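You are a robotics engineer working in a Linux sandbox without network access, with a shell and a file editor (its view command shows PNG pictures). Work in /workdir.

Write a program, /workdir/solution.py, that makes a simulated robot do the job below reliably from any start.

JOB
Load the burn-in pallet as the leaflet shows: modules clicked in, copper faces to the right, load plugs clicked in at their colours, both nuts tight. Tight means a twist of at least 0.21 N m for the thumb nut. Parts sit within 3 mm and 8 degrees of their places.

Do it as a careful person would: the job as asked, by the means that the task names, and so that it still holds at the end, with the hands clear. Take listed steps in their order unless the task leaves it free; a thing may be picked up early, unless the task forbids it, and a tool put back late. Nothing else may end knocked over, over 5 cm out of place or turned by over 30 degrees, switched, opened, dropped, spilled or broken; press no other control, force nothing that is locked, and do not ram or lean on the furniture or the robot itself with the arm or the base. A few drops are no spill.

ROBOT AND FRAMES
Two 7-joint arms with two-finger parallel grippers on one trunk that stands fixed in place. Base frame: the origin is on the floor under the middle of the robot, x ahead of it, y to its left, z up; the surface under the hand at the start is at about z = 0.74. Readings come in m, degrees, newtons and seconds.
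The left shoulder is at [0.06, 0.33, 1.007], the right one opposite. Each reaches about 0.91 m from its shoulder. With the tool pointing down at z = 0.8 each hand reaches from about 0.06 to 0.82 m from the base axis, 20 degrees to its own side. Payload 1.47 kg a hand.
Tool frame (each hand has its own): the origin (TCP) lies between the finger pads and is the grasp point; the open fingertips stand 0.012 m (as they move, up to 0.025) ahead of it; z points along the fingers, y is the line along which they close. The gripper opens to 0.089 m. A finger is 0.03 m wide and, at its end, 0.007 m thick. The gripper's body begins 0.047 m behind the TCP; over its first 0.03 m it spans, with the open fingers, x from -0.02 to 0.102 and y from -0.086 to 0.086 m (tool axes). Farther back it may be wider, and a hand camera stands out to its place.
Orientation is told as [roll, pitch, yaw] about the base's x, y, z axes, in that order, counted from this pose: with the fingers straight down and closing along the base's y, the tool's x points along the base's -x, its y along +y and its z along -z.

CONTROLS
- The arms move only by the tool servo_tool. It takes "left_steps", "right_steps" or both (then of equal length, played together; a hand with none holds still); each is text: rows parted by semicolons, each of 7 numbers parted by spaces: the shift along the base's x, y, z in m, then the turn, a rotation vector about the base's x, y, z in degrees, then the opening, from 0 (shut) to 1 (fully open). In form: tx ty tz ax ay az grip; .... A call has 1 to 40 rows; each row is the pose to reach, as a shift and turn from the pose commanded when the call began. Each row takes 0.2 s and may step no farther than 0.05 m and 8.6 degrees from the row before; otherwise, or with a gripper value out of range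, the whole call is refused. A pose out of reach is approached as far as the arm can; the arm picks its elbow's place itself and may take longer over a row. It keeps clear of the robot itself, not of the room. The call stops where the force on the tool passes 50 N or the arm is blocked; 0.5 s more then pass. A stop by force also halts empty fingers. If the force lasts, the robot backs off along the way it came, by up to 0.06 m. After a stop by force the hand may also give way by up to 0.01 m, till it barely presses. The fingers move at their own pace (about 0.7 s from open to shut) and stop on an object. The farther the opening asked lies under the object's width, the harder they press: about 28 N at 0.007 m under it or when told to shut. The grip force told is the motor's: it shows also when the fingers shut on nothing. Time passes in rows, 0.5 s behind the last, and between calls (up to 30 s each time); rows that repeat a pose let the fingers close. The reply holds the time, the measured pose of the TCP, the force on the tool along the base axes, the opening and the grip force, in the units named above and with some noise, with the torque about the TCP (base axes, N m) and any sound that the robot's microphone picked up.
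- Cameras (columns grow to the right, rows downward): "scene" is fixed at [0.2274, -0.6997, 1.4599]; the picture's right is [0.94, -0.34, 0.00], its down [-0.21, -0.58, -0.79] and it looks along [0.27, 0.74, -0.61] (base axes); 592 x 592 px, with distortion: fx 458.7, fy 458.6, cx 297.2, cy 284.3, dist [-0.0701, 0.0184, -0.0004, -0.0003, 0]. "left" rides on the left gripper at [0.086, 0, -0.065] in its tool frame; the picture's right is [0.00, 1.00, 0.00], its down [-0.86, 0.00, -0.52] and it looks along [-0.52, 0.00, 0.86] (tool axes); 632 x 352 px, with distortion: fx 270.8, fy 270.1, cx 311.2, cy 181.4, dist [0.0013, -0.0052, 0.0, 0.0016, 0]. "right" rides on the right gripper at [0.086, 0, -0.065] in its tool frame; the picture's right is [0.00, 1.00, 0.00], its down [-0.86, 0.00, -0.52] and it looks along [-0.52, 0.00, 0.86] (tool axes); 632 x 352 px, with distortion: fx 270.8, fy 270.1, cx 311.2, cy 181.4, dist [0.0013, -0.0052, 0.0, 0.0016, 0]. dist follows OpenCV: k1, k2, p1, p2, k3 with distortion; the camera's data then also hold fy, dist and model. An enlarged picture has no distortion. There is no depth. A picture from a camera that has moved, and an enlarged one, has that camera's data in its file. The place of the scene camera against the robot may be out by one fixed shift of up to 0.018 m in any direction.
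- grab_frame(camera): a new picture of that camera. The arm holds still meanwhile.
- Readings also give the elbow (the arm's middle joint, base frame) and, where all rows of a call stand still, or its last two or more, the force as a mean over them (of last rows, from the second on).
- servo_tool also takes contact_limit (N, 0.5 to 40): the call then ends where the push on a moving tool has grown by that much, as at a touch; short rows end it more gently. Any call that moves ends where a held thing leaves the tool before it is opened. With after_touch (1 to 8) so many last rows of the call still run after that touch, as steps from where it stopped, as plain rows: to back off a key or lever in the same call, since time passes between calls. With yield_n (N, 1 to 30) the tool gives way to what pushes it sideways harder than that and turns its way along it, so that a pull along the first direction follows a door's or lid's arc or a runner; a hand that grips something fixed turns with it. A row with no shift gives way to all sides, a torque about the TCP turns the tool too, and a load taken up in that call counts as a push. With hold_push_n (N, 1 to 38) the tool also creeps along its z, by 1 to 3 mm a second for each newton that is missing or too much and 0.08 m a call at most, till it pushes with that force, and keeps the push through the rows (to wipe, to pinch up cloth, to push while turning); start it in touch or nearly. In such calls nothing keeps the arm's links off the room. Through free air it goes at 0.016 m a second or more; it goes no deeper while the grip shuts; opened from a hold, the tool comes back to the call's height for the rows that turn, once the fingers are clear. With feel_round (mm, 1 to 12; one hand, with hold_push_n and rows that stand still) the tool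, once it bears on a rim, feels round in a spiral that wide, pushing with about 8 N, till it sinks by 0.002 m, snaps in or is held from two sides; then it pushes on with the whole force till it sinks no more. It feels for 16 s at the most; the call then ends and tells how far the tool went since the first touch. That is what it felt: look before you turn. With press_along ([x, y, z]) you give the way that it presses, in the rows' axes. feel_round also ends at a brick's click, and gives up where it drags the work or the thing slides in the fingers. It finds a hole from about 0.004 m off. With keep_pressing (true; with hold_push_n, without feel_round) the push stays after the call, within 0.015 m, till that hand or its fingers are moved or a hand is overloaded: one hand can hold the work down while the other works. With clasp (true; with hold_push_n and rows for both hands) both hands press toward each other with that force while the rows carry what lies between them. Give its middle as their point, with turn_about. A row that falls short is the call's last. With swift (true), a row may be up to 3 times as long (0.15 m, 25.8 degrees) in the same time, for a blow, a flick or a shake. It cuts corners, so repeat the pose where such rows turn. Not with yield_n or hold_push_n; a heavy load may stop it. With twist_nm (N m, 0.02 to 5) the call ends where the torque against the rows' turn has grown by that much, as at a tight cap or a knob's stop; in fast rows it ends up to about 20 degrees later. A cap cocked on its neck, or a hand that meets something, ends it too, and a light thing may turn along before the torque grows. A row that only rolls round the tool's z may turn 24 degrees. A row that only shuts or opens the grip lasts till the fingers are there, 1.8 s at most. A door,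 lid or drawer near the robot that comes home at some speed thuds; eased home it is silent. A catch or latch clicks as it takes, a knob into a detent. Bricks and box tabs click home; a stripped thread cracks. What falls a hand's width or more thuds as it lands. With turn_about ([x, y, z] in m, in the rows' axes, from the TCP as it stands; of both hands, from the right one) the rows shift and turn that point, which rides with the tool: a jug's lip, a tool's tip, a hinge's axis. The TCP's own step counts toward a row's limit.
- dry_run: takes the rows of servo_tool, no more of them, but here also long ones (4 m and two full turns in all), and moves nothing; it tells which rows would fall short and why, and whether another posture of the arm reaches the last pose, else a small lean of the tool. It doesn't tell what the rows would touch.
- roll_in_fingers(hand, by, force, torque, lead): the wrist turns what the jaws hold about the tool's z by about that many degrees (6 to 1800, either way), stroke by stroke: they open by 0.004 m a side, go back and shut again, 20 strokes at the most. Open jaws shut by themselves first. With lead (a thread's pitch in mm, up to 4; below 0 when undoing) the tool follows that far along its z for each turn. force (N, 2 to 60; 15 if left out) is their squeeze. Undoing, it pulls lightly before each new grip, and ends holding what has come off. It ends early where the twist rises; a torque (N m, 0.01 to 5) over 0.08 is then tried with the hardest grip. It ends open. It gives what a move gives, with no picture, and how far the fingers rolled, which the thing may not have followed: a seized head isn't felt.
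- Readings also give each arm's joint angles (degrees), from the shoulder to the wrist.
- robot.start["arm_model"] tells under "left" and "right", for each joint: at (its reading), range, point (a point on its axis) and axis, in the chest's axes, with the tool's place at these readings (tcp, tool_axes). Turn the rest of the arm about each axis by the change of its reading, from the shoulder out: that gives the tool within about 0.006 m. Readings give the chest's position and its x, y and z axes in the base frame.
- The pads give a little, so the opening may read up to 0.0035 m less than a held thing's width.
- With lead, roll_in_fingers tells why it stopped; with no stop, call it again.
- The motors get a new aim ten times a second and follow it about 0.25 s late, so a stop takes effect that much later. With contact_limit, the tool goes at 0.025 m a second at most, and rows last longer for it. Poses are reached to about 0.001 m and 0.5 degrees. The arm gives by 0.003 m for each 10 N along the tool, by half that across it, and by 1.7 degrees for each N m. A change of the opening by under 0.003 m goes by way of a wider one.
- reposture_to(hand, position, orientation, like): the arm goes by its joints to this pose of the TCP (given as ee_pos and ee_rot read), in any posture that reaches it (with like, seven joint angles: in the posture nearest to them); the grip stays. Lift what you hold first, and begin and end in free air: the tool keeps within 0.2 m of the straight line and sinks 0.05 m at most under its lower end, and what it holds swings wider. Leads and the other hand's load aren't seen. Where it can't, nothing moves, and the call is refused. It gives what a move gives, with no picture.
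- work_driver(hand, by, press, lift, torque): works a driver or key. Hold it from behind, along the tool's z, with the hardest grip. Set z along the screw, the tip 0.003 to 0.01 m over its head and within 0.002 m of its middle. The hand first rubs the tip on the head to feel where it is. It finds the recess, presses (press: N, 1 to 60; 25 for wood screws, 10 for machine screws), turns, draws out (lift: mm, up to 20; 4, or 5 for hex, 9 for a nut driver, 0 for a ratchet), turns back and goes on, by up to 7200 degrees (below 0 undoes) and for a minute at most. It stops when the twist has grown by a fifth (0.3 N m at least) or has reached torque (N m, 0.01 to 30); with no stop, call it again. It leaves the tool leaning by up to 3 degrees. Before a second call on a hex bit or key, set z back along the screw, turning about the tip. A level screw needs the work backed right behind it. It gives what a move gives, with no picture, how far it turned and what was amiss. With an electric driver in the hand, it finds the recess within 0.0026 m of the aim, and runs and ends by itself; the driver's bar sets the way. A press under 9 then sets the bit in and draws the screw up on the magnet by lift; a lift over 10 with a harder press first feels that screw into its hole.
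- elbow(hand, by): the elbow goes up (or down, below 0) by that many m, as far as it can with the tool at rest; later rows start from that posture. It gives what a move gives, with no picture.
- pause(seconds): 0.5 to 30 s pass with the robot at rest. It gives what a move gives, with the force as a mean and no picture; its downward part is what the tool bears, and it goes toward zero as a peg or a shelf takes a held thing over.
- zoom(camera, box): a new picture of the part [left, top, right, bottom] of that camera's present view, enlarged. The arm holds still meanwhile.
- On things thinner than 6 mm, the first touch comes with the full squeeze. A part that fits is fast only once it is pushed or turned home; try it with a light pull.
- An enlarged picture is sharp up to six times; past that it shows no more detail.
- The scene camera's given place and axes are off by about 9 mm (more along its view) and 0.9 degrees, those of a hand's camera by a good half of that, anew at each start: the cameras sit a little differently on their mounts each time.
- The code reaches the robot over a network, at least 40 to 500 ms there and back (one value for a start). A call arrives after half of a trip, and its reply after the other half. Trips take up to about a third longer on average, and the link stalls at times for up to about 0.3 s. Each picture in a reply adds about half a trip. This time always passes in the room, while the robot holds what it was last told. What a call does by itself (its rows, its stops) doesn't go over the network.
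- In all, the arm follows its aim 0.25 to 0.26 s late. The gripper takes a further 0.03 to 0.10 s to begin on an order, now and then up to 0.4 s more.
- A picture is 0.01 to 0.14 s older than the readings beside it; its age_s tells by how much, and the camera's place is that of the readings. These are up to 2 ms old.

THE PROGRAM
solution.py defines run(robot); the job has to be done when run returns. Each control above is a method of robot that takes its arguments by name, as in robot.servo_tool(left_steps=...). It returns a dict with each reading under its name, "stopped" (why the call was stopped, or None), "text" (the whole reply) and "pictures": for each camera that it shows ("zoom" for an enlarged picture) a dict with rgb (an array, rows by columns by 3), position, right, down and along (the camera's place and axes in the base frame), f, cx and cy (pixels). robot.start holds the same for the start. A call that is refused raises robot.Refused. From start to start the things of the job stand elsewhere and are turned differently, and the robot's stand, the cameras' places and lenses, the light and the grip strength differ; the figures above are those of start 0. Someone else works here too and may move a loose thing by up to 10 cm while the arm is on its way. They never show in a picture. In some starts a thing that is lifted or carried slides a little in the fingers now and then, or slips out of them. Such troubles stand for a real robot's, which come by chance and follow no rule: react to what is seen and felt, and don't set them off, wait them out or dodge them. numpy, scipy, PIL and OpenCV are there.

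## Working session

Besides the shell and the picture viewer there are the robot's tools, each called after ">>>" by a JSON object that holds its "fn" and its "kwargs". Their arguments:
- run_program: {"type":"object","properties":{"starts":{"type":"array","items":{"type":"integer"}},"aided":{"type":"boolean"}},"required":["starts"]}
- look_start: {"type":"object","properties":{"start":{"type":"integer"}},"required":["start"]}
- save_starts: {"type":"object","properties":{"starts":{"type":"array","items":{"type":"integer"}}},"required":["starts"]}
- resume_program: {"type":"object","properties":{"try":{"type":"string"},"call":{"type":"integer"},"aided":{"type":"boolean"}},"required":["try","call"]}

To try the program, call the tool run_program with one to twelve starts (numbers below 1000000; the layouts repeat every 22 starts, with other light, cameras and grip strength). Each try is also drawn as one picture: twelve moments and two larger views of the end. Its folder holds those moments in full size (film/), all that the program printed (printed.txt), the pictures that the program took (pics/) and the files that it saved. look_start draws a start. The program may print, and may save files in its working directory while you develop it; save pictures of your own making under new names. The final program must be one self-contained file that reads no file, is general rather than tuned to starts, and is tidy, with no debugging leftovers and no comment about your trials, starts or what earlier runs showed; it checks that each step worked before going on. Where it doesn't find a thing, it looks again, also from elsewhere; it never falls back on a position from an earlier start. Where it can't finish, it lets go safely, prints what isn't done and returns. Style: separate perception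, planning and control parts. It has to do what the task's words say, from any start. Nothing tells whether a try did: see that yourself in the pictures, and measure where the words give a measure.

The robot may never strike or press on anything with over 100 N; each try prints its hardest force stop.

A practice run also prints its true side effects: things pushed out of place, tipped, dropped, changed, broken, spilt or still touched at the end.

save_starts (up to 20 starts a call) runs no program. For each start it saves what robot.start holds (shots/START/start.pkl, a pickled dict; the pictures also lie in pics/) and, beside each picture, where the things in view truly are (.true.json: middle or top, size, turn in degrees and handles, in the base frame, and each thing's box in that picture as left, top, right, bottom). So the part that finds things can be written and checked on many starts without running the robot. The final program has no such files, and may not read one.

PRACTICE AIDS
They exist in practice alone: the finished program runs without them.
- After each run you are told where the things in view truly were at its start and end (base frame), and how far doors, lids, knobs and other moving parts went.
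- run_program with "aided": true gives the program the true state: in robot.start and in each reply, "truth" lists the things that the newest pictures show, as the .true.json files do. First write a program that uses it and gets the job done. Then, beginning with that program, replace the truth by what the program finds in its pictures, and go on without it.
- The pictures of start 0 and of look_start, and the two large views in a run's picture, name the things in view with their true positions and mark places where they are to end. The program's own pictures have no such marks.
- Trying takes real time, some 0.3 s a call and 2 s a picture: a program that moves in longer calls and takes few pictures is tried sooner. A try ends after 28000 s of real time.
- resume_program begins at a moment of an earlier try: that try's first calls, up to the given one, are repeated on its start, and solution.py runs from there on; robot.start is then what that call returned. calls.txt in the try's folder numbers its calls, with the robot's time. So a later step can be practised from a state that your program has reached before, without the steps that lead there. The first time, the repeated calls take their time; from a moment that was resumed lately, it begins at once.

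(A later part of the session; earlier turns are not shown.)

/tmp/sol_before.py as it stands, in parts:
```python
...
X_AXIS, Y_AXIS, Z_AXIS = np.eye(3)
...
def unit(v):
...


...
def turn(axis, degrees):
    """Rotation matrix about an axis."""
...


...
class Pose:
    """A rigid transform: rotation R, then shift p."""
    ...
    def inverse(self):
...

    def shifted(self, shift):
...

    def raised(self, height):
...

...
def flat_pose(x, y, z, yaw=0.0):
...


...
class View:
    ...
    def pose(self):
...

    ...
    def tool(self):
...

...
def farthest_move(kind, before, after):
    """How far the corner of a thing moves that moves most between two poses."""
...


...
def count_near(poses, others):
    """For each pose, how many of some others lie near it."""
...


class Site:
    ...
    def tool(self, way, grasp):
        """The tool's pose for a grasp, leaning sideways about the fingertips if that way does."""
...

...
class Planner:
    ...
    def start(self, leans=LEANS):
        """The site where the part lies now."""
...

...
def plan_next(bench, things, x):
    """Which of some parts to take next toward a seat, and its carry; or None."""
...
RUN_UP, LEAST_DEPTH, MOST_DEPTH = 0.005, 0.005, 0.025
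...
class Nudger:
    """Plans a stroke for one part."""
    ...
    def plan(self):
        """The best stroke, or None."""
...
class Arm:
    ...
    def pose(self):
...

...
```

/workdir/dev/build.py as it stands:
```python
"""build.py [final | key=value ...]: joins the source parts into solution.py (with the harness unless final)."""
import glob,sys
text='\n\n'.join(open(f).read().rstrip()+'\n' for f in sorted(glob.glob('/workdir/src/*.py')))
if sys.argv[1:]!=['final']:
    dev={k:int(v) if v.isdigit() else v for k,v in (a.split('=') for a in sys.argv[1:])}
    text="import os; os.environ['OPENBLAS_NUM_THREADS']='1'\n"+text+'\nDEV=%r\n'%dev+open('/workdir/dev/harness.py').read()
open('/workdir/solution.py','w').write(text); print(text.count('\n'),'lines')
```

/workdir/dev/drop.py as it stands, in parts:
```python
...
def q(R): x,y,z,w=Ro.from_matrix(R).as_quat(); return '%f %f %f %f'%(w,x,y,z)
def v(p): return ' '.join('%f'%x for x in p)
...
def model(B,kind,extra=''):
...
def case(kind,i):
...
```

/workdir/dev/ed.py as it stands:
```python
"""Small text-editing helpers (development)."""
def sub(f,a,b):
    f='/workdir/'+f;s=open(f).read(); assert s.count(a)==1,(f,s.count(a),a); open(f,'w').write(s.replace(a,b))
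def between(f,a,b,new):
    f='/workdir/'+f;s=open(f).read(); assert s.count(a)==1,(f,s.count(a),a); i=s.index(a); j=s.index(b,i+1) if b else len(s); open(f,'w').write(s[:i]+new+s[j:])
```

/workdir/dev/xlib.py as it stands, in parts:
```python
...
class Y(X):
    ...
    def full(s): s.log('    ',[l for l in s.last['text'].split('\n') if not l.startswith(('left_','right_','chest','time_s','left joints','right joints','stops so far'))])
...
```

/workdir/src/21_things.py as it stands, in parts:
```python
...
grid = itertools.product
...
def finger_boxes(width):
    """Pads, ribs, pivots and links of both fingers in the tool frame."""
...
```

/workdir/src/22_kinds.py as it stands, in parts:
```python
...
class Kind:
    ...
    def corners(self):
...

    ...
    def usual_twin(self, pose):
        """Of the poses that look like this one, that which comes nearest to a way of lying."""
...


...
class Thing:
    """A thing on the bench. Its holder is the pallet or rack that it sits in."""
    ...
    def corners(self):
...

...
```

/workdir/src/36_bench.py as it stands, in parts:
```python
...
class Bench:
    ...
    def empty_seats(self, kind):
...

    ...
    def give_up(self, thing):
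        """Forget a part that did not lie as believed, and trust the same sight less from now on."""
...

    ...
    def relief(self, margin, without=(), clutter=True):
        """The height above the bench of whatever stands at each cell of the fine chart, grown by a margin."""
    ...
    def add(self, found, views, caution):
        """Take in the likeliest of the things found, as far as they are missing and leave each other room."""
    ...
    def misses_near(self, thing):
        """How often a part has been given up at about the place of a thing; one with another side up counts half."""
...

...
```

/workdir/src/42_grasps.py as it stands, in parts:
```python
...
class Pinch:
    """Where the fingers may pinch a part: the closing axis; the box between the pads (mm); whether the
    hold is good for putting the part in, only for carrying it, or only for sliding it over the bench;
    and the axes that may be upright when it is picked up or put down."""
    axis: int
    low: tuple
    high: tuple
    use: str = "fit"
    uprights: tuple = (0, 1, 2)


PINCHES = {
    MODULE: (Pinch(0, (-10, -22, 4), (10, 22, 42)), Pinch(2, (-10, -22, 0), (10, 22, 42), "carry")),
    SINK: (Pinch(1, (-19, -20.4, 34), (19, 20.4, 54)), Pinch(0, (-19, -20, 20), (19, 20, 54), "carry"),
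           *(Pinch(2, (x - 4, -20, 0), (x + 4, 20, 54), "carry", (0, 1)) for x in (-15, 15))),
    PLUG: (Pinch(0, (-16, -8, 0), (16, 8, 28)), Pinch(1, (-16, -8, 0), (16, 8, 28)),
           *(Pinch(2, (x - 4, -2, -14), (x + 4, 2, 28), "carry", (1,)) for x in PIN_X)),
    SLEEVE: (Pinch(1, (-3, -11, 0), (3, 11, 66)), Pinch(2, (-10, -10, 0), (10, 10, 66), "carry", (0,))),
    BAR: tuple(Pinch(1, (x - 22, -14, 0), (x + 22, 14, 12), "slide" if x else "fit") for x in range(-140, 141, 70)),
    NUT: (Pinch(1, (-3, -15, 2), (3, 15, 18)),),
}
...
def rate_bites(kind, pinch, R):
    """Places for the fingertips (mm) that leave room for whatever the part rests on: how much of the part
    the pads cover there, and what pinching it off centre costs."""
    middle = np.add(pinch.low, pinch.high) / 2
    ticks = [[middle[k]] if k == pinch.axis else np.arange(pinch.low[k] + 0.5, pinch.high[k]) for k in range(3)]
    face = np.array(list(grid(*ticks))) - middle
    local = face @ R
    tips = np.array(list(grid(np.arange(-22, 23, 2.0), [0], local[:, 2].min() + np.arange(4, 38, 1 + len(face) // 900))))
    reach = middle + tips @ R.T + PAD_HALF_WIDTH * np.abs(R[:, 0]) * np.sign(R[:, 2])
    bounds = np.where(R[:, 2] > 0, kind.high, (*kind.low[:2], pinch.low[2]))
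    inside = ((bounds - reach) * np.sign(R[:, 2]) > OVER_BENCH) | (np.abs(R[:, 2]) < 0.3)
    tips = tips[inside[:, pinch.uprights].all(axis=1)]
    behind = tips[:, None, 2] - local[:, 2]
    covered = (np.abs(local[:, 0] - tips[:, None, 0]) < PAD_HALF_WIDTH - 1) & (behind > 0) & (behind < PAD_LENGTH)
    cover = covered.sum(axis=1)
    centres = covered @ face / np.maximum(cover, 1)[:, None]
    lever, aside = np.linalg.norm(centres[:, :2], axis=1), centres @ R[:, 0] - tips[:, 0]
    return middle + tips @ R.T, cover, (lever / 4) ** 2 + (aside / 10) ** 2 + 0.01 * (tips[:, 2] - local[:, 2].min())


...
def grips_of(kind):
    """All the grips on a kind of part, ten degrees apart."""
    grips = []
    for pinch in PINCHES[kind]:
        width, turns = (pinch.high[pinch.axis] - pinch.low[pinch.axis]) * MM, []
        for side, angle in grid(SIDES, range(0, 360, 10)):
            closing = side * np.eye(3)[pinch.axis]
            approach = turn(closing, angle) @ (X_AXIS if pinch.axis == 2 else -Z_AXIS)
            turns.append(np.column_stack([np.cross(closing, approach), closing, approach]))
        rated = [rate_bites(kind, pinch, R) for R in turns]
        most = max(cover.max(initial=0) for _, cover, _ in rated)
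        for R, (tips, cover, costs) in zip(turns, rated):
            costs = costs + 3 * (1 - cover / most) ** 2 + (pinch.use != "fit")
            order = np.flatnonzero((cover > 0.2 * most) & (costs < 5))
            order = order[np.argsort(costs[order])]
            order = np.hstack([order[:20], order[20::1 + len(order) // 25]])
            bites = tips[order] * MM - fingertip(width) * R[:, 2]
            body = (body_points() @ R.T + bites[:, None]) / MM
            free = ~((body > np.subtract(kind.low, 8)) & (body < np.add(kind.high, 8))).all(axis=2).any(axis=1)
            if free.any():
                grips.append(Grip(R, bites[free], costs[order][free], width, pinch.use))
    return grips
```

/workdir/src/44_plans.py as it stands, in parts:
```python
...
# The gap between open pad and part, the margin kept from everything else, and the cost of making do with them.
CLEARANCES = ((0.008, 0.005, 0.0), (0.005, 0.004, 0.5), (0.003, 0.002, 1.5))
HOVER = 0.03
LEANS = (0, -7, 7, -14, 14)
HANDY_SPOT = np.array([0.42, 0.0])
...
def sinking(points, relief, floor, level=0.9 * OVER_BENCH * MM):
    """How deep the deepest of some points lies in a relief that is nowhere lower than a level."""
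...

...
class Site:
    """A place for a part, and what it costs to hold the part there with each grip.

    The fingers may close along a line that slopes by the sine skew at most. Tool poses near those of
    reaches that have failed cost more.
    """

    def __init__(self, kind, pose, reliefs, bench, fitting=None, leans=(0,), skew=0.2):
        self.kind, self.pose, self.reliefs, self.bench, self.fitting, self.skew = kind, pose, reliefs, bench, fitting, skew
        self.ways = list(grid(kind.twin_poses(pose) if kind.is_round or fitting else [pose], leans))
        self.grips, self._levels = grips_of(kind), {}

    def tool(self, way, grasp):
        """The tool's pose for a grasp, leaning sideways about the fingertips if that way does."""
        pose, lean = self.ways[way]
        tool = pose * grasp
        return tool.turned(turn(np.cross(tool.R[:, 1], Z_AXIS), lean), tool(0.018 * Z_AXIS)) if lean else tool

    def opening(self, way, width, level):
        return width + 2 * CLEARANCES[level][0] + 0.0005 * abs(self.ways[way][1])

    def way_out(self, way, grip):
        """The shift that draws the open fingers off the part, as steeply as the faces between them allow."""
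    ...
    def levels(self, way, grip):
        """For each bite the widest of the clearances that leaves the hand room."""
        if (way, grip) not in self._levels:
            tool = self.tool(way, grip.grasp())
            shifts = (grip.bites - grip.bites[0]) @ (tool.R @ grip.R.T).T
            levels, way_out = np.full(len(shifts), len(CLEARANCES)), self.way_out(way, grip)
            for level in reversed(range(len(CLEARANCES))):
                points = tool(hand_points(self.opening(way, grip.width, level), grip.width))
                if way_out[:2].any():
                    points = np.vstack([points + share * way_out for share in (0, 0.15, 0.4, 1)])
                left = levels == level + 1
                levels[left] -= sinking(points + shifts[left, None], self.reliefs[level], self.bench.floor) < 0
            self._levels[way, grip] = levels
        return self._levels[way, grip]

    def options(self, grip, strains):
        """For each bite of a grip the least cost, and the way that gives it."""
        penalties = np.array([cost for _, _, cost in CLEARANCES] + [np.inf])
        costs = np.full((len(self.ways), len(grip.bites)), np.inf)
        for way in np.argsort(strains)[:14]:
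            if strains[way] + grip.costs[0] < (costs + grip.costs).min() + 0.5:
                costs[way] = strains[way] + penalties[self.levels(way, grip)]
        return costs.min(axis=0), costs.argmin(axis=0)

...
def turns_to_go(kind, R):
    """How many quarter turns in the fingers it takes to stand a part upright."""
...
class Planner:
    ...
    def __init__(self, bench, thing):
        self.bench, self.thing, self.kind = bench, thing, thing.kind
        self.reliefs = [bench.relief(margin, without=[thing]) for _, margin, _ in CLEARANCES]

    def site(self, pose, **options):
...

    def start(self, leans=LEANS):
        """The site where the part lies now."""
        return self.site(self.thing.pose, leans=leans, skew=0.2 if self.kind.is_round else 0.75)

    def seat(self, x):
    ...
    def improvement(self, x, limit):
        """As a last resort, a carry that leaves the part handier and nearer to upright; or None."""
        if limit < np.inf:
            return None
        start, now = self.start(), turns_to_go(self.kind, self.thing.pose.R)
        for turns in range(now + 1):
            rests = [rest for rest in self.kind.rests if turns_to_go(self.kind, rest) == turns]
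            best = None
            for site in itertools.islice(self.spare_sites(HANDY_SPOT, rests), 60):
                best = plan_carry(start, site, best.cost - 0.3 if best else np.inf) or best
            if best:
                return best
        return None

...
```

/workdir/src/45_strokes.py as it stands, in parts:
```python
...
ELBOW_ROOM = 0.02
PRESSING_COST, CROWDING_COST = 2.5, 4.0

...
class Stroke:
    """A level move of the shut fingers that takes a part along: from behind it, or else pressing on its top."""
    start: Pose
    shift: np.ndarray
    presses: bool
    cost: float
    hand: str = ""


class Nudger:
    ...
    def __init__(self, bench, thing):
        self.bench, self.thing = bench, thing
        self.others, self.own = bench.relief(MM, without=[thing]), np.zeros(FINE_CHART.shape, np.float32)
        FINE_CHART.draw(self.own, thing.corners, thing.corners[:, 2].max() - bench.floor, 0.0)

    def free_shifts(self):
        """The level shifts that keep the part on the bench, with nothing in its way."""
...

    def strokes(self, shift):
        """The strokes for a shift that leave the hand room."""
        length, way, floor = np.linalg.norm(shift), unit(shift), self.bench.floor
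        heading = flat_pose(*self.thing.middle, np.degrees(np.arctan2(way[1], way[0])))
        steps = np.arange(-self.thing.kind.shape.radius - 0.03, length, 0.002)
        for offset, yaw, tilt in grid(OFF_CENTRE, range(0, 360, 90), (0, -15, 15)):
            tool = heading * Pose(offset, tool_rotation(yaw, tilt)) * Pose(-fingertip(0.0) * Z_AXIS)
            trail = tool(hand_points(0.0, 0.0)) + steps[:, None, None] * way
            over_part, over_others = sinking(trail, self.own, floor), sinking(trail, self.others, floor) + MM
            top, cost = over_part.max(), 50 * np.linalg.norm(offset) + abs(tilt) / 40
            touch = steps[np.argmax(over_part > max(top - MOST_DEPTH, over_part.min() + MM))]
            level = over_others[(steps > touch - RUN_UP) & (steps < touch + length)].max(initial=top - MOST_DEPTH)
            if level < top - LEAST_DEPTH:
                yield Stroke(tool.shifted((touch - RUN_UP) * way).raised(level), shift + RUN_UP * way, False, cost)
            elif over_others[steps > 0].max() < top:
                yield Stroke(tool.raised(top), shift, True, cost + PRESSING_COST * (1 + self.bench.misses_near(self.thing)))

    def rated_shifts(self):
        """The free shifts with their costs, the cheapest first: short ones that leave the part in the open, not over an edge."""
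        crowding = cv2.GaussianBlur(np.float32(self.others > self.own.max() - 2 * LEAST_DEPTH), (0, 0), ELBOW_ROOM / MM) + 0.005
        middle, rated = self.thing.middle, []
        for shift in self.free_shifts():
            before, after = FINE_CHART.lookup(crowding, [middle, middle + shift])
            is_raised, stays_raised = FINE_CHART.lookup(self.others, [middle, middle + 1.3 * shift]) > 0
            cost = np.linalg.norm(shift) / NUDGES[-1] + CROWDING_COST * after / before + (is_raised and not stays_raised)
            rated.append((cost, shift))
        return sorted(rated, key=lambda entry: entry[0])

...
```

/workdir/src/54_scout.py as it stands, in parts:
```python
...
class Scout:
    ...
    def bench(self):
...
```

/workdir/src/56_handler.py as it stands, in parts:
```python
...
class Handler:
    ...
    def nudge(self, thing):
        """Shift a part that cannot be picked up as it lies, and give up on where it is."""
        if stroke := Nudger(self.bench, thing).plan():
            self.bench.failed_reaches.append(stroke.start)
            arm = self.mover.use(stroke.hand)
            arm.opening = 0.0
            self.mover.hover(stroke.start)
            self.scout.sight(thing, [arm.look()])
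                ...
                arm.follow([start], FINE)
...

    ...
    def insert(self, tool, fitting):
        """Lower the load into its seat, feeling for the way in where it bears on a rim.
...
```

```bash
cd /workdir; cat > /tmp/e.py <<'E'
import sys; sys.path.insert(0,'dev')
from ed import *
sub('src/42_grasps.py','''Pinch(2, (-10, -22, 0), (10, 22, 42), "carry")),''','''Pinch(2, (-10, -22, 0), (10, 22, 42), "carry"),
             *(Pinch(axis, (-10, y - 14, 0), (10, y + 14, 42), "carry") for axis, y in grid((0, 2), (-31, 31)))),''')
sub('src/42_grasps.py','''    uprights: tuple = (0, 1, 2)

''','''    uprights: tuple = (0, 1, 2)

    @property
    def middle(self):
        return np.add(self.low, self.high) / 2

    @property
    def cost(self):
        """What speaks against a hold that is no good for putting the part in, or that carries it off centre."""
        return {"fit": 0.0, "slide": 1.0, "carry": 1.0 + np.linalg.norm(self.middle[:2]) / 15}[self.use]

''')
sub('src/42_grasps.py','''    middle = np.add(pinch.low, pinch.high) / 2
''','''    middle = pinch.middle
''')
sub('src/42_grasps.py','''(pinch.use != "fit")''','pinch.cost')
E
python3 /tmp/e.py; cd dev; cat > drop3.py <<'E'
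"""Offline: nudge loop in my own box model."""
from drop import *
def stroke_sim(B,th,s):
    boxes=finger_boxes(0.0)
    g=''.join('<geom type="box" friction="1 .005 .0003" mass=".02" size="%s" pos="%s"/>'%(v((b-a)/2),v((a+b)/2)) for a,b in boxes)
    m=model(B,th.kind,'<body pos="%s" gravcomp="1"><inertial pos="0 0 0" mass="1" diaginertia="1 1 1"/>%s<body gravcomp="1" quat="%s">%s</body></body>'%(v(s.start.p),''.join('<joint type="slide" damping="60" axis="%s"/>'%v(a) for a in np.eye(3)),q(s.start.R),g))
    d=mujoco.MjData(m); d.qpos[:3]=th.pose.p; d.qpos[3:7]=[float(x) for x in q(th.pose.R).split()]; aim=np.array([0,0,.04]); d.qpos[7:]=aim
    def go(to,limit):
        nonlocal aim; n=max(int(np.linalg.norm(to-aim)/.025/.001),300); a0=aim
        for k in range(n):
            aim=a0+(to-a0)*(k+1)/n; f=1400*(aim-d.qpos[7:]); d.qfrc_applied[6:]=f+60*(to-a0)/n/.001; mujoco.mj_step(m,d)
            if k==0: f0=f
            if np.linalg.norm(f-f0)>limit: return
    go(np.array([0,0,-.022*s.presses]),3)
    if d.qpos[9]<LEAST_DEPTH:
        go(aim-s.presses*3.5/1400*Z_AXIS,99); go(aim+s.shift,8); go(aim+.002*(Z_AXIS if s.presses else -unit(s.shift)),99)
    go(aim+.05*Z_AXIS,99)
    w,x,y,z=d.qpos[3:7]; return Pose(d.qpos[:3].copy(),Ro.from_quat([x,y,z,w]).as_matrix())
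if __name__=='__main__':
  for name,ids in eval(sys.argv[1]).items():
    kind=globals()[name]
    for i in ids:
        B,th=case(kind,i); out=[]; t0=time.time(); ok=False; last=None
        for k in range(7):
            loc=B.pallet.pose.inverse()*th.pose; out.append('%s'%np.int32(loc(kind.middle)*1e3))
            if last is None or farthest_move(kind,last,th.pose)>.002:
                last=th.pose
                if plan_next(B,[th],B.empty_seats(kind)[0]): ok=True; break
            s=Nudger(B,th).plan()
            if not s: out.append('None'); break
            out.append('%s%s'%('P' if s.presses else 'S',np.int32(B.pallet.pose.R.T@s.shift*1e3)[:2]))
            B.failed_reaches+=[s.start]+([s.heading] if hasattr(s,'heading') else []); pose=stroke_sim(B,th,s); B.give_up(th); th=Thing(kind,kind.usual_twin(pose)); B.things.append(th)
        if k or not ok: print(name,i,'OK' if ok else 'STUCK',' '.join(out),'%.0fs'%(time.time()-t0),flush=True)
E
export OMP_NUM_THREADS=1 OPENBLAS_NUM_THREADS=1
(timeout 560 python3 -u drop3.py "dict(MODULE=[9,10,17,24,38,42,45,89,101],NUT=[1,3,4,17,19,41,43],SLEEVE=[22])" > /tmp/d1.txt 2>&1 &  timeout 560 python3 -u drop3.py "dict(PLUG=[3, 5, 6, 8, 18, 24, 29, 33, 36, 45]+list(range(50,100)))" > /tmp/d2.txt 2>&1; wait); cat /tmp/d1.txt /tmp/d2.txt | sed 's/\[ */[/g; s/  */ /g'
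```

```text
MODULE 9 OK [-75 29 34] S[0 65] [-75 93 32] 7s
MODULE 24 STUCK [-55 26 34] S[-12 12] [-55 26 32] S[0 -17] [-55 27 32] S[0 16] [-55 27 32] S[0 16] [-55 27 32] S[0 16] [-55 27 32] S[0 16] [-55 27 32] S[0 16] 18s
MODULE 38 STUCK [-40 111 9] S[16 0] [-29 112 9] S[-16 0] [-40 112 9] S[16 0] [-29 112 9] S[-16 0] [-39 112 9] S[16 0] [-29 112 9] S[-16 0] [-40 112 9] S[-16 0] 63s
MODULE 45 STUCK [20 101 16] S[0 17] [21 105 9] S[17 0] [31 105 9] S[17 0] [41 105 9] S[17 0] [52 105 9] S[17 0] [64 105 9] S[17 0] [75 105 9] S[-17 0] 73s
MODULE 89 STUCK [93 22 32] S[0 -17] [93 23 32] S[0 -17] [93 23 32] S[0 17] [93 22 32] S[0 -17] [93 22 32] S[0 -17] [93 22 32] S[0 -17] [93 23 32] S[0 -17] 9s
MODULE 101 OK [-84 81 37] S[-17 0] [-84 82 37] S[-15 -6] [-84 83 36] S[-17 0] [-90 87 34] 23s
NUT 1 STUCK [-77 -11 35] P[0 -25] [-77 -15 35] P[0 -12] [-77 -23 35] P[-8 -8] [-79 -32 26] None 18s
NUT 3 OK [-139 -10 22] P[-15 -36] [-143 -18 26] 10s
NUT 4 STUCK [40 -33 28] P[-12 0] [34 -33 28] P[-12 0] [31 -33 28] P[-11 -4] [27 -36 28] None 23s
NUT 17 STUCK [-76 -37 28] P[4 11] [-74 -32 28] P[0 12] [-74 -27 28] P[-4 -11] [-76 -34 28] None 15s
NUT 19 OK [-81 73 38] P[0 40] [-80 79 28] P[0 40] [-66 110 8] 17s
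NUT 41 STUCK [105 -38 28] S[-17 0] [101 -38 28] S[-17 0] [94 -38 28] None 14s
NUT 43 STUCK [28 -32 28] P[0 12] [28 -26 28] None 8s
SLEEVE 22 STUCK [105 -35 24] S[-17 0] [93 -36 24] S[-17 0] [82 -37 24] None 83s
PLUG 3 STUCK [82 -26 35] None 8s
PLUG 5 STUCK [-20 -37 32] P[-8 8] [-25 -35 31] P[12 0] [-24 -32 29] P[12 0] [-24 -32 29] P[12 0] [-24 -32 29] P[12 0] [-24 -32 29] P[12 0] [-24 -32 29] P[12 0] 9s
PLUG 6 STUCK [-69 -31 34] P[-8 -8] [-66 -32 28] P[-11 -4] [-72 -34 28] P[12 0] [-64 -34 28] S[-17 0] [-67 -33 28] None 19s
PLUG 8 OK [-78 66 59] P[0 12] [-77 66 28] P[0 40] [-77 85 28] 14s
PLUG 18 OK [-75 -27 33] P[0 -12] [-76 -33 33] 10s
PLUG 24 OK [29 -34 29] S[17 0] [35 -35 29] 3s
PLUG 29 STUCK [24 -33 28] None 6s
PLUG 33 OK [140 1 20] P[17 -17] [153 -10 20] 10s
PLUG 36 OK [129 -30 29] P[25 0] [136 -31 20] P[25 0] [155 -31 20] 20s
PLUG 45 OK [84 64 59] S[0 65] [83 70 49] 4s
PLUG 62 OK [86 -31 28] P[-4 -11] [83 -38 28] 6s
PLUG 65 STUCK [-29 -23 28] P[4 -11] [-26 -30 28] S[-6 15] [-28 -29 28] P[0 -12] [-27 -35 28] S[-6 15] [-28 -35 28] S[-6 15] [-27 -31 28] S[-6 15] [-27 -29 28] S[-6 15] 23s
PLUG 90 STUCK [31 -33 33] S[-17 0] [29 -32 31] None 6s
PLUG 93 STUCK [-25 -27 28] S[-6 15] [-29 -19 28] P[0 -12] [-29 -27 28] P[12 0] [-20 -26 28] S[-15 6] [-25 -24 28] S[-6 15] [-30 -12 28] None 26s
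PLUG 95 STUCK [-75 -12 32] P[0 -12] [-78 -16 30] P[0 -12] [-78 -19 30] P[0 -12] [-78 -21 31] P[0 -12] [-78 -23 31] P[0 -12] [-79 -26 31] S[0 17] [-79 -26 30] P[0 12] 13s
PLUG 96 OK [26 -37 31] P[40 0] [40 -39 30] S[-17 0] [34 -38 29] P[40 0] [50 -42 33] 12s
```

```bash
cd /workdir; cat > /tmp/e.py <<'E'
import sys; sys.path.insert(0,'dev')
from ed import *
f='src/44_plans.py'
sub(f,'''(0.003, 0.002, 1.5))
''','''(0.003, 0.002, 1.5))
SCANT_CLEARANCE = (0.002, 0.0, 5.0)
''')
sub(f,'''    The fingers may close along a line that slopes by the sine skew at most. Tool poses near those of
    reaches that have failed cost more.
    """

    def __init__(self, kind, pose, reliefs, bench, fitting=None, leans=(0,), skew=0.2):
        self.kind, self.pose, self.reliefs, self.bench, self.fitting, self.skew = kind, pose, reliefs, bench, fitting, skew
''','''    Each clearance has a relief for its margin. The fingers may close along a line that slopes by the
    sine skew at most. Tool poses near those of reaches that have failed cost more.
    """

    def __init__(self, kind, pose, reliefs, bench, fitting=None, leans=(0,), skew=0.2, clearances=CLEARANCES):
        self.kind, self.pose, self.reliefs, self.bench, self.fitting, self.skew = kind, pose, reliefs, bench, fitting, skew
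        self.gaps, self.margins, self.penalties = zip(*clearances)
''')
sub(f,'2 * CLEARANCES[level][0]','2 * self.gaps[level]')
sub(f,'''np.full(len(shifts), len(CLEARANCES)), self.way_out(way, grip)
            for level in reversed(range(len(CLEARANCES))):
''','''np.full(len(shifts), len(self.gaps)), self.way_out(way, grip)
            for level in reversed(range(len(self.gaps))):
                left = levels == level + 1
                if not left.any():
                    break
''')
sub(f,'''                left = levels == level + 1
                levels[left] -= sinking(points + shifts[left, None], self.reliefs[level], self.bench.floor) < 0
''','''                levels[left] -= sinking(points + shifts[left, None], self.reliefs[self.margins[level]], self.bench.floor) < 0
''')
sub(f,'np.array([cost for _, _, cost in CLEARANCES] + [np.inf])','np.array([*self.penalties, np.inf])')
sub(f,'[bench.relief(margin, without=[thing]) for _, margin, _ in CLEARANCES]','{margin: bench.relief(margin, without=[thing]) for _, margin, _ in (*CLEARANCES, SCANT_CLEARANCE)}')
sub(f,'''    def start(self, leans=LEANS):
        """The site where the part lies now."""
        return self.site(self.thing.pose, leans=leans, skew=0.2 if self.kind.is_round else 0.75)
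''','''    def start(self, leans=LEANS, clearances=CLEARANCES):
        """The site where the part lies now."""
        return self.site(self.thing.pose, leans=leans, skew=0.2 if self.kind.is_round else 0.75, clearances=clearances)
''')
sub(f,'''        start, now = self.start(), turns_to_go(self.kind, self.thing.pose.R)
        for turns in range(now + 1):
''','''        start = self.start(clearances=(*CLEARANCES, SCANT_CLEARANCE))
        for turns in range(turns_to_go(self.kind, self.thing.pose.R) + 1):
''')
E
python3 /tmp/e.py; grep -n "reliefs\|CLEARANCES" src/*.py | grep -v 44_plans; grep -n "def draw" -A12 src/10_geometry.py
```

```text
src/35_hunt.py:43:    The part has to lie between two reliefs: clear of the lower one, and in touch with the upper one.
src/35_hunt.py:48:        self.kind, self.views, self.reliefs, self.floor = kind, views, (lower, upper), floor
src/35_hunt.py:61:        lower, upper = (FINE_CHART.lookup(relief, points) + self.floor for relief in self.reliefs)
src/35_hunt.py:79:        """The middles of poses, raised or lowered until the part lies between the reliefs."""
src/35_hunt.py:82:        least, most = ((FINE_CHART.lookup(relief, points) + self.floor - points[..., 2]).max(axis=1) for relief in self.reliefs)
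src/36_bench.py:241:        reliefs = cv2.erode(self.relief(0.0, clutter=False), disc(3)), self.relief(0.004)
src/36_bench.py:242:        poses = Hunt(kind, colour, views, *reliefs, self.floor).likely_poses(Chart(point - reach, point + reach, 0.004))
```

```bash
cd /workdir; cat > /tmp/e.py <<'E'
import sys; sys.path.insert(0,'dev')
from ed import *
f='src/45_strokes.py'
sub(f,'PRESSING_COST, CROWDING_COST = 2.5, 4.0','PRESSING_COST, CROWDING_COST, REPEATING_COST = 2.5, 4.0, 1.5')
sub(f,'''    def strokes(self, shift):
        """The strokes for a shift that leave the hand room."""
        length, way, floor = np.linalg.norm(shift), unit(shift), self.bench.floor
        heading = flat_pose(*self.thing.middle, np.degrees(np.arctan2(way[1], way[0])))
''','''    def heading(self, shift):
        """A frame at the part whose x runs along a shift."""
        return flat_pose(*self.thing.middle, np.degrees(np.arctan2(shift[1], shift[0])))

    def strokes(self, shift):
        """The strokes for a shift that leave the hand room."""
        length, way, heading, floor = np.linalg.norm(shift), unit(shift), self.heading(shift), self.bench.floor
''')
sub(f,'''    start: Pose
    shift''','''    heading: Pose
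    start: Pose
    shift''')
sub(f,'Stroke(tool.shifted(','Stroke(heading, tool.shifted(')
sub(f,'Stroke(tool.raised(top), shift, True, cost + PRESSING_COST * (1 + self.bench.misses_near(self.thing)))','Stroke(heading, tool.raised(top), shift, True, cost + PRESSING_COST * (1 + self.bench.misses_near(self.thing) % 3))')
sub(f,'''the cheapest first: short ones that leave the part in the open, not over an edge."""''','''the cheapest first: short, new ones that leave the part in the open, not over an edge."""''')
sub(f,'''            rated.append((cost, shift))''','''            rated.append((cost + REPEATING_COST * np.sum(count_near([self.heading(shift)], self.bench.failed_reaches)), shift))''')
sub('src/56_handler.py','self.bench.failed_reaches.append(stroke.start)','self.bench.failed_reaches += [stroke.heading, stroke.start]')
E
python3 /tmp/e.py; cd dev; export OMP_NUM_THREADS=1 OPENBLAS_NUM_THREADS=1
(timeout 400 python3 -u drop3.py "dict(MODULE=[9,24,38,45,89,101],NUT=[1,3,4,17,19,41,43],SLEEVE=[22])" > /tmp/d1.txt 2>&1 &  timeout 400 python3 -u drop3.py "dict(PLUG=[3, 5, 6, 8, 18, 24, 29, 33, 36, 45,62,65,90,93,95,96])" > /tmp/d2.txt 2>&1; wait); cat /tmp/d1.txt /tmp/d2.txt | sed 's/\[ */[/g; s/  */ /g'
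```

```text
MODULE 9 OK [-75 29 34] S[0 65] [-75 93 32] 7s
MODULE 38 STUCK [-40 111 9] S[16 0] [-29 112 9] S[-16 0] [-40 112 9] S[16 0] [-29 112 9] S[-12 -12] [-32 108 9] S[-16 0] [-43 108 9] S[16 0] [-32 108 9] P[-8 8] 61s
MODULE 89 STUCK [93 22 32] S[0 -17] [93 23 32] S[0 17] [93 22 32] S[0 -17] [93 22 32] S[0 -17] [93 23 32] S[0 -17] [93 23 32] S[0 -17] [93 23 32] S[0 17] 7s
MODULE 101 OK [-84 81 37] S[-17 0] [-84 82 37] S[-12 -12] [-84 83 36] S[0 17] [-87 87 34] 20s
NUT 1 STUCK [-77 -11 35] P[0 -25] [-77 -15 35] P[0 -12] [-77 -23 35] P[-8 -8] [-79 -32 26] None 17s
NUT 4 STUCK [40 -33 28] P[-12 0] [34 -33 28] P[-12 0] [31 -33 28] P[-11 -4] [27 -36 28] None 24s
NUT 17 STUCK [-76 -37 28] P[4 11] [-74 -32 28] P[0 12] [-74 -27 28] P[-4 -11] [-76 -34 28] None 15s
NUT 19 OK [-81 73 38] P[0 40] [-80 79 28] P[-28 28] [-68 119 8] 16s
NUT 43 STUCK [28 -32 28] P[0 12] [28 -26 28] None 8s
PLUG 3 STUCK [82 -26 35] None 8s
PLUG 5 STUCK [-20 -37 32] P[-8 8] [-25 -35 31] P[12 0] [-24 -32 29] P[12 0] [-24 -32 29] P[12 0] [-24 -32 29] P[12 0] [-24 -32 29] P[12 0] [-24 -32 29] P[12 0] 8s
PLUG 6 OK [-69 -31 34] P[-8 -8] [-66 -32 28] P[-11 -4] [-72 -34 28] P[12 0] [-64 -34 28] 15s
PLUG 24 OK [29 -34 29] S[17 0] [35 -35 29] 3s
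PLUG 29 STUCK [24 -33 28] None 5s
PLUG 33 OK [140 1 20] P[17 -17] [153 -10 20] 8s
PLUG 36 OK [129 -30 29] P[25 0] [136 -31 20] P[17 -17] [149 -45 20] 17s
PLUG 45 OK [84 64 59] S[0 65] [83 70 49] 3s
PLUG 62 OK [86 -31 28] P[-4 -11] [83 -38 28] 7s
PLUG 65 STUCK [-29 -23 28] P[4 -11] [-26 -30 28] S[-6 15] [-28 -29 28] P[0 -12] [-27 -35 28] S[-6 15] [-28 -35 28] S[-6 15] [-27 -31 28] S[-6 15] [-27 -29 28] P[0 -12] 23s
PLUG 90 STUCK [31 -33 33] S[-17 0] [29 -32 31] None 6s
PLUG 93 STUCK [-25 -27 28] S[-6 15] [-29 -19 28] P[0 -12] [-29 -27 28] P[12 0] [-20 -26 28] S[-15 6] [-25 -24 28] S[-6 15] [-30 -12 28] None 25s
PLUG 95 STUCK [-75 -12 32] P[0 -12] [-78 -16 30] P[0 -12] [-78 -19 30] P[0 -12] [-78 -21 31] P[0 -12] [-78 -23 31] P[0 -12] [-79 -26 31] S[0 17] [-79 -26 30] P[0 12] 14s
PLUG 96 OK [26 -37 31] P[40 0] [40 -39 30] S[-17 0] [34 -38 29] P[40 0] [50 -42 33] 12s
```

```bash
cd /workdir; cat > /tmp/e.py <<'E'
import sys; sys.path.insert(0,'dev')
from ed import *
sub('src/45_strokes.py','''cost + PRESSING_COST * (1 + self.bench.misses_near(self.thing) % 3))''','''cost + self.pressing_cost)''')
sub('src/45_strokes.py','''thing.corners[:, 2].max() - bench.floor, 0.0)
''','''thing.corners[:, 2].max() - bench.floor, 0.0)
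        self.pressing_cost = PRESSING_COST * (2 if bench.misses_near(thing) else 1)
''')
f='src/44_plans.py'
sub(f,'''nearer to upright; or None."""
''','''nearer to upright; or None.

        It makes do with scant room, except at every third try, when a nudge gets its turn.
        """
''')
sub(f,'''        start = self.start(clearances=(*CLEARANCES, SCANT_CLEARANCE))
''','''        makes_do = self.bench.misses_near(self.thing) % 3 < 2
        start = self.start(clearances=(*CLEARANCES, SCANT_CLEARANCE) if makes_do else CLEARANCES)
''')
E
python3 /tmp/e.py; python3 dev/build.py try=031_start9903 call=179 until="load plug" most=10
```

```text
3257 lines
```

>>> {"fn": "resume_program", "kwargs": {"try": "031_start9903", "call": 179, "aided": true}}

```text
start 9903: the program ran to its end; ended at 653 s after 118 calls; force stops 0; side effects: none; picture: runs/033_start9903/film.png
truly, at the start (base frame, m): burn-in pallet middle [0.6, 0.125, 0.793], turned -93.0 degrees; locking bar middle [0.755, 0.124, 0.746], turned -88.0 degrees; heat sink middle [0.532, -0.185, 0.767], turned -100.0 degrees; heat sink middle [0.417, 0.184, 0.767], turned -89.0 degrees; heat sink middle [0.365, -0.146, 0.767], turned -64.0 degrees; heat sink middle [0.688, -0.352, 0.767], turned 158.0 degrees; heat sink middle [0.34, -0.038, 0.767], turned -130.0 degrees; long sleeve middle [0.612, 0.551, 0.773], turned -44.0 degrees; long sleeve middle [0.346, 0.431, 0.773], turned -61.0 degrees; power module middle [0.365, 0.317, 0.761], turned 69.0 degrees; power module middle [0.551, 0.358, 0.761], turned -73.0 degrees; power module middle [0.428, 0.4, 0.761], turned 98.0 degrees; power module middle [0.669, 0.374, 0.761], turned -92.0 degrees; power module middle [0.664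, 0.423, 0.761], turned 88.0 degrees; white load plug middle [0.505, -0.09, 0.748], turned -160.0 degrees; yellow load plug middle [0.617, -0.174, 0.748], turned -110.0 degrees
truly, at the end (base frame, m): burn-in pallet middle [0.6, 0.125, 0.793], turned -93.0 degrees; locking bar middle [0.755, 0.124, 0.746], turned -88.0 degrees; heat sink middle [0.625, 0.124, 0.793], turned -93.0 degrees; heat sink middle [0.62, 0.02, 0.793], turned -93.0 degrees; heat sink middle [0.631, 0.228, 0.793], turned -93.0 degrees; heat sink middle [0.623, 0.071, 0.793], turned -93.0 degrees; heat sink middle [0.628, 0.175, 0.793], turned -93.0 degrees; long sleeve middle [0.612, 0.551, 0.773], turned -44.0 degrees; long sleeve middle [0.346, 0.431, 0.773], turned -61.0 degrees; power module middle [0.631, 0.227, 0.779], turned -93.0 degrees; power module middle [0.619, 0.019, 0.779], turned -93.0 degrees; power module middle [0.628, 0.175, 0.779], turned -93.0 degrees; power module middle [0.622, 0.071, 0.779], turned -93.0 degrees; power module middle [0.625, 0.123, 0.779], turned -93.0 degrees; white load plug middle [0.505, -0.09, 0.748], turned -160.0 degrees; yellow load plug middle [0.617, -0.174, 0.748], turned -110.0 degrees
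Trouble: the hand met something on its way to the heat sink.
Trouble: the heat sink slipped out of the fingers.
Stopped: dev stop.
Not done: 5 x load plug, 2 x sleeve, 1 x locking bar, 2 x thumb nut, tightening the nuts.
```

```bash
cd /workdir; cp -al runs/033_* keep/; grep -v "^  #\|look_round\|follow_pallet\|confirm [a-z]* *load\|confirm thumb\|confirm rack\|confirm lock\|park\|add:\|plan_next" runs/033_start9903/log.txt | cut -c1-220 | head -80
```

```text
== ADVANCE power module call 179 t 0 real 0 cpu 1
== ADVANCE heat sink call 179 t 0 real 0 cpu 1
> run heat sink@P(554.2 167.8 753.1 y87.6 t9.0) Carry(carry left w38 c6.8 Stop(P(559.8 167.6 803.3 y177.6 t1.0) o54) Stop(P(421.9 -153.2 790.2 y-150.0 t10.0) o54)) 0
  = confirm heat sink True views 1 match 0.72 d[ 0.1 -0.   0. ] r[-0.   0.   0.1] truth-est [1.5 7.4 8.3] yaw -3.0 tilt 90 cpu0.1
!! MISHAP the hand met something on its way to the heat sink [558.5 167.6 779.7]
> refresh [558.5 167.6 779.7] heat sink
  = hunt  heat sink at [558.5 167.6 779.7] reach 0.17 views 3 -> 0.77 [560.3 174.6 787.6] up [-99.2  12.7  -0.1] truth-est [-0.3  0.4  0.4] yaw -3.0 tilt 90 | 0.55 [580.6 176.3 821. ] up [-3.9 99.7  6.5] truth-est [-20.6
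  = hunt  heat sink at [560.3 174.6 787.6] reach 0.04 views 5 -> 0.78 [560.5 174.5 787.4] up [ 99.2 -13.   -0.2] truth-est [-0.5  0.5  0.6] yaw -3.0 tilt 90 | 0.45 [584.6 175.2 819.6] up [ 2.3 99.7 -8. ] truth-est [-24.6
  = take_in heat sink@P(559.0 147.5 787.4 y-100.6 t89.9) seated False cpu0.4
== ADVANCE heat sink call 200 t 425 real 49 cpu 13
> run heat sink@P(559.0 147.5 787.4 y-100.6 t89.9) Carry(carry left w54 c2.9 Stop(P(559.8 174.6 814.9 y-3.1 t2.5) o70) Stop(P(420.0 -4.2 785.9 y90.0 t10.0) o70)) 0
  = confirm heat sink True views 1 match 0.85 d[0.2 0.1 0. ] r[-0.  -0.  -0.1] truth-est [-0.7  0.5  0.6] yaw -3.0 tilt 90 cpu0.1
  = squared_by_pads actual d[ 0.1  0.2 -0.4] r[ 0.4 -0.   0.1] kept d[ 0.   0.  -0.2] r[ 0. -0.  0.] cpu0.0
> set_down Stop(P(420.0 -4.2 785.9 y90.0 t10.0) o70)
  = pose_in_fingers n 376 same cpu0.0
  = look_at_load heat sink truth-est [ 0.5 -0.6  1. ] yaw 97.0 tilt 90 cpu0.0
== ADVANCE heat sink call 213 t 460 real 76 cpu 15
> run heat sink@P(532.1 -184.5 739.7 y80.6 t0.0) Carry(fit left w41 c1.0 Stop(P(532.4 -182.8 805.1 y80.6 t10.0) o57) Stop(P(624.9 125.1 831.1 y86.9 t10.0) o57)) 0
  = confirm heat sink True views 1 match 0.73 d[ 0.2 -0.   0. ] r[ 0.  0. -0.] truth-est [-0.2 -0.4  0.3] yaw -100.0 tilt 0 cpu0.1
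  = squared_by_pads actual d[-0.2 -0.4 -0.2] r[ 0.  -0.1  0.2] kept d[-0.2  0.  -0.2] r[ 0.  -0.1  0. ] cpu0.0
> fit Stop(P(624.9 125.1 831.1 y86.9 t10.0) o57) 0
  = pose_in_fingers n 368 same cpu0.1
  = look_at_load heat sink truth-est [-0.4 -0.1  0.3] yaw -94.0 tilt 0 cpu0.1
  = insert -0.000 off [-0.1  0.4 -0.1] clicks 5 cpu0.0
  = shows heat sink True views 1 match 0.76 d[ 0.3 -0.1 -0. ] r[ 0.   0.  -0.1] truth-est [-0.4  0.4  0.3] yaw -93.0 tilt 0 cpu0.0
== ADVANCE heat sink call 227 t 485 real 97 cpu 16
> run heat sink@P(688.6 -352.1 739.7 y158.1 t0.0) Carry(fit right w41 c2.6 Stop(P(685.0 -350.6 805.7 y158.1 t10.0) o47) Stop(P(622.1 67.9 831.7 y-93.1 t10.0) o57)) 52
  = confirm heat sink True views 1 match 0.73 d[ 0.  -0.1  0. ] r[0.  0.  0.2] truth-est [-0.6  0.2  0.3] yaw 158.0 tilt 0 cpu0.1
  = squared_by_pads actual d[-0.1 -0.2  0.4] r[ 0.  -0.  -0.2] kept d[-0.1  0.   0.4] r[ 0. -0.  0.] cpu0.0
> fit Stop(P(622.1 67.9 831.7 y-93.1 t10.0) o57) 52
  = pose_in_fingers n 335 same cpu0.1
  = look_at_load heat sink truth-est [-0.4 -0.6  1. ] yaw -93.0 tilt 0 cpu0.2
  = insert -0.000 off [-0.4  0.5 -0.2] clicks 0 cpu0.0
  = shows heat sink True views 1 match 0.74 d[ 0.6 -0.   0. ] r[ 0.   0.  -0.2] truth-est [-0.3 -0.5  0.3] yaw -93.0 tilt 0 cpu0.0
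== ADVANCE heat sink call 243 t 523 real 125 cpu 17
> run heat sink@P(447.0 -0.0 758.7 y-0.0 t90.0) Carry(fit left w41 c7.0 Stop(P(379.1 -0.0 767.9 y180.0 t60.0) o57) Stop(P(620.3 28.8 833.6 y-93.1 t30.0) o57)) 104
  = confirm heat sink True views 1 match 0.92 d[ 0.8 -0.9  0. ] r[0.  0.  0.1] truth-est [ 0.2 -0.1  0.3] yaw -169.0 tilt 90 cpu0.1
  = squared_by_pads actual d[-0.1  0.3  0.2] r[-0.1  0.1 -0.1] kept d[-0.1  0.   0.2] r[0.  0.1 0. ] cpu0.0
> fit Stop(P(620.3 28.8 833.6 y-93.1 t30.0) o57) 104
!! MISHAP the heat sink slipped out of the fingers [449.8   4.5 921.4]
> refresh [449.8   4.5 921.4] heat sink
  = hunt  heat sink at [449.8   4.5 921.4] reach 0.17 views 3 -> 0.97 [477.5  -8.3 758.7] up [100.   0.   0.] truth-est [-0.5  0.3  0.3] yaw -71.0 tilt 90 | 0.41 [529.   75.7 803.1] up [ 47.   -1.6 -88.3] truth-est [ 94.
  = hunt  heat sink at [477.5  -8.3 758.7] reach 0.04 views 5 -> 0.94 [477.8  -8.3 758.7] up [100.   0.   0.] truth-est [-0.8  0.3  0.3] yaw -71.0 tilt 90 cpu3.6
  = take_in heat sink@P(450.8 -9.5 758.7 y-177.4 t90.0) seated False cpu0.4
== ADVANCE heat sink call 266 t 574 real 168 cpu 25
> run heat sink@P(450.8 -9.5 758.7 y-177.4 t90.0) Carry(carry left w41 c2.1 Stop(P(480.8 -8.2 769.0 y-177.4 t0.0) o57) Stop(P(417.0 0.0 769.0 y0.0 t0.0) o57)) 104
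  = confirm heat sink True views 1 match 0.86 d[-0.9 -0.5  0. ] r[-0. -0. -0.] truth-est [0.2 0.8 0.3] yaw -71.0 tilt 90 cpu0.1
  = squared_by_pads actual d[ 0.3 -0.1  0.3] r[-0.  -0.2  0.2] kept d[0.3 0.  0.3] r[ 0.  -0.2  0. ] cpu0.0
> set_down Stop(P(417.0 0.0 769.0 y0.0 t0.0) o57)
  = pose_in_fingers n 380 same cpu0.2
  = look_at_load heat sink truth-est [-0.3 -0.   0.8] yaw -11.0 tilt 90 cpu0.2
== ADVANCE heat sink call 280 t 612 real 201 cpu 27
> run heat sink@P(447.0 0.0 758.7 y-0.0 t90.0) Carry(fit left w41 c9.5 Stop(P(379.1 0.0 767.9 y180.0 t60.0) o57) Stop(P(619.8 28.7 833.6 y-93.0 t30.0) o57)) 104
  = confirm heat sink True views 1 match 0.92 d[-0.4 -0.2  0. ] r[-0.   0.  -0.1] truth-est [-0.6  0.2  0.3] yaw 91.0 tilt 90 cpu0.1
  = squared_by_pads actual d[1.1 0.  0.6] r[0.1 0.  0. ] kept d[1.1 0.  0.6] r[0. 0. 0.] cpu0.0
> fit Stop(P(619.8 28.7 833.6 y-93.0 t30.0) o57) 104
  = pose_in_fingers n 371 same cpu0.2
  = look_at_load heat sink truth-est [-0.3 -0.4  1.3] yaw -93.0 tilt 0 cpu0.2
  = insert -0.000 off [ 0.5  0.  -0.1] clicks 5 cpu0.0
  = shows heat sink True views 1 match 0.52 d[0.3 0.3 0. ] r[ 0.   0.  -0.3] truth-est [ 0.1 -0.2  0.3] yaw -93.0 tilt 0 cpu0.1
== ADVANCE heat sink call 295 t 648 real 228 cpu 29
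== ADVANCE load plug call 295 t 648 real 228 cpu 29
== MEM 443
== END t 653 real 231 cpu 29
```

```bash
cd /workdir; cp -r src old/src_033; python3 dev/build.py odd=35 until=sleeve cap=2600
```

```text
3257 lines
```

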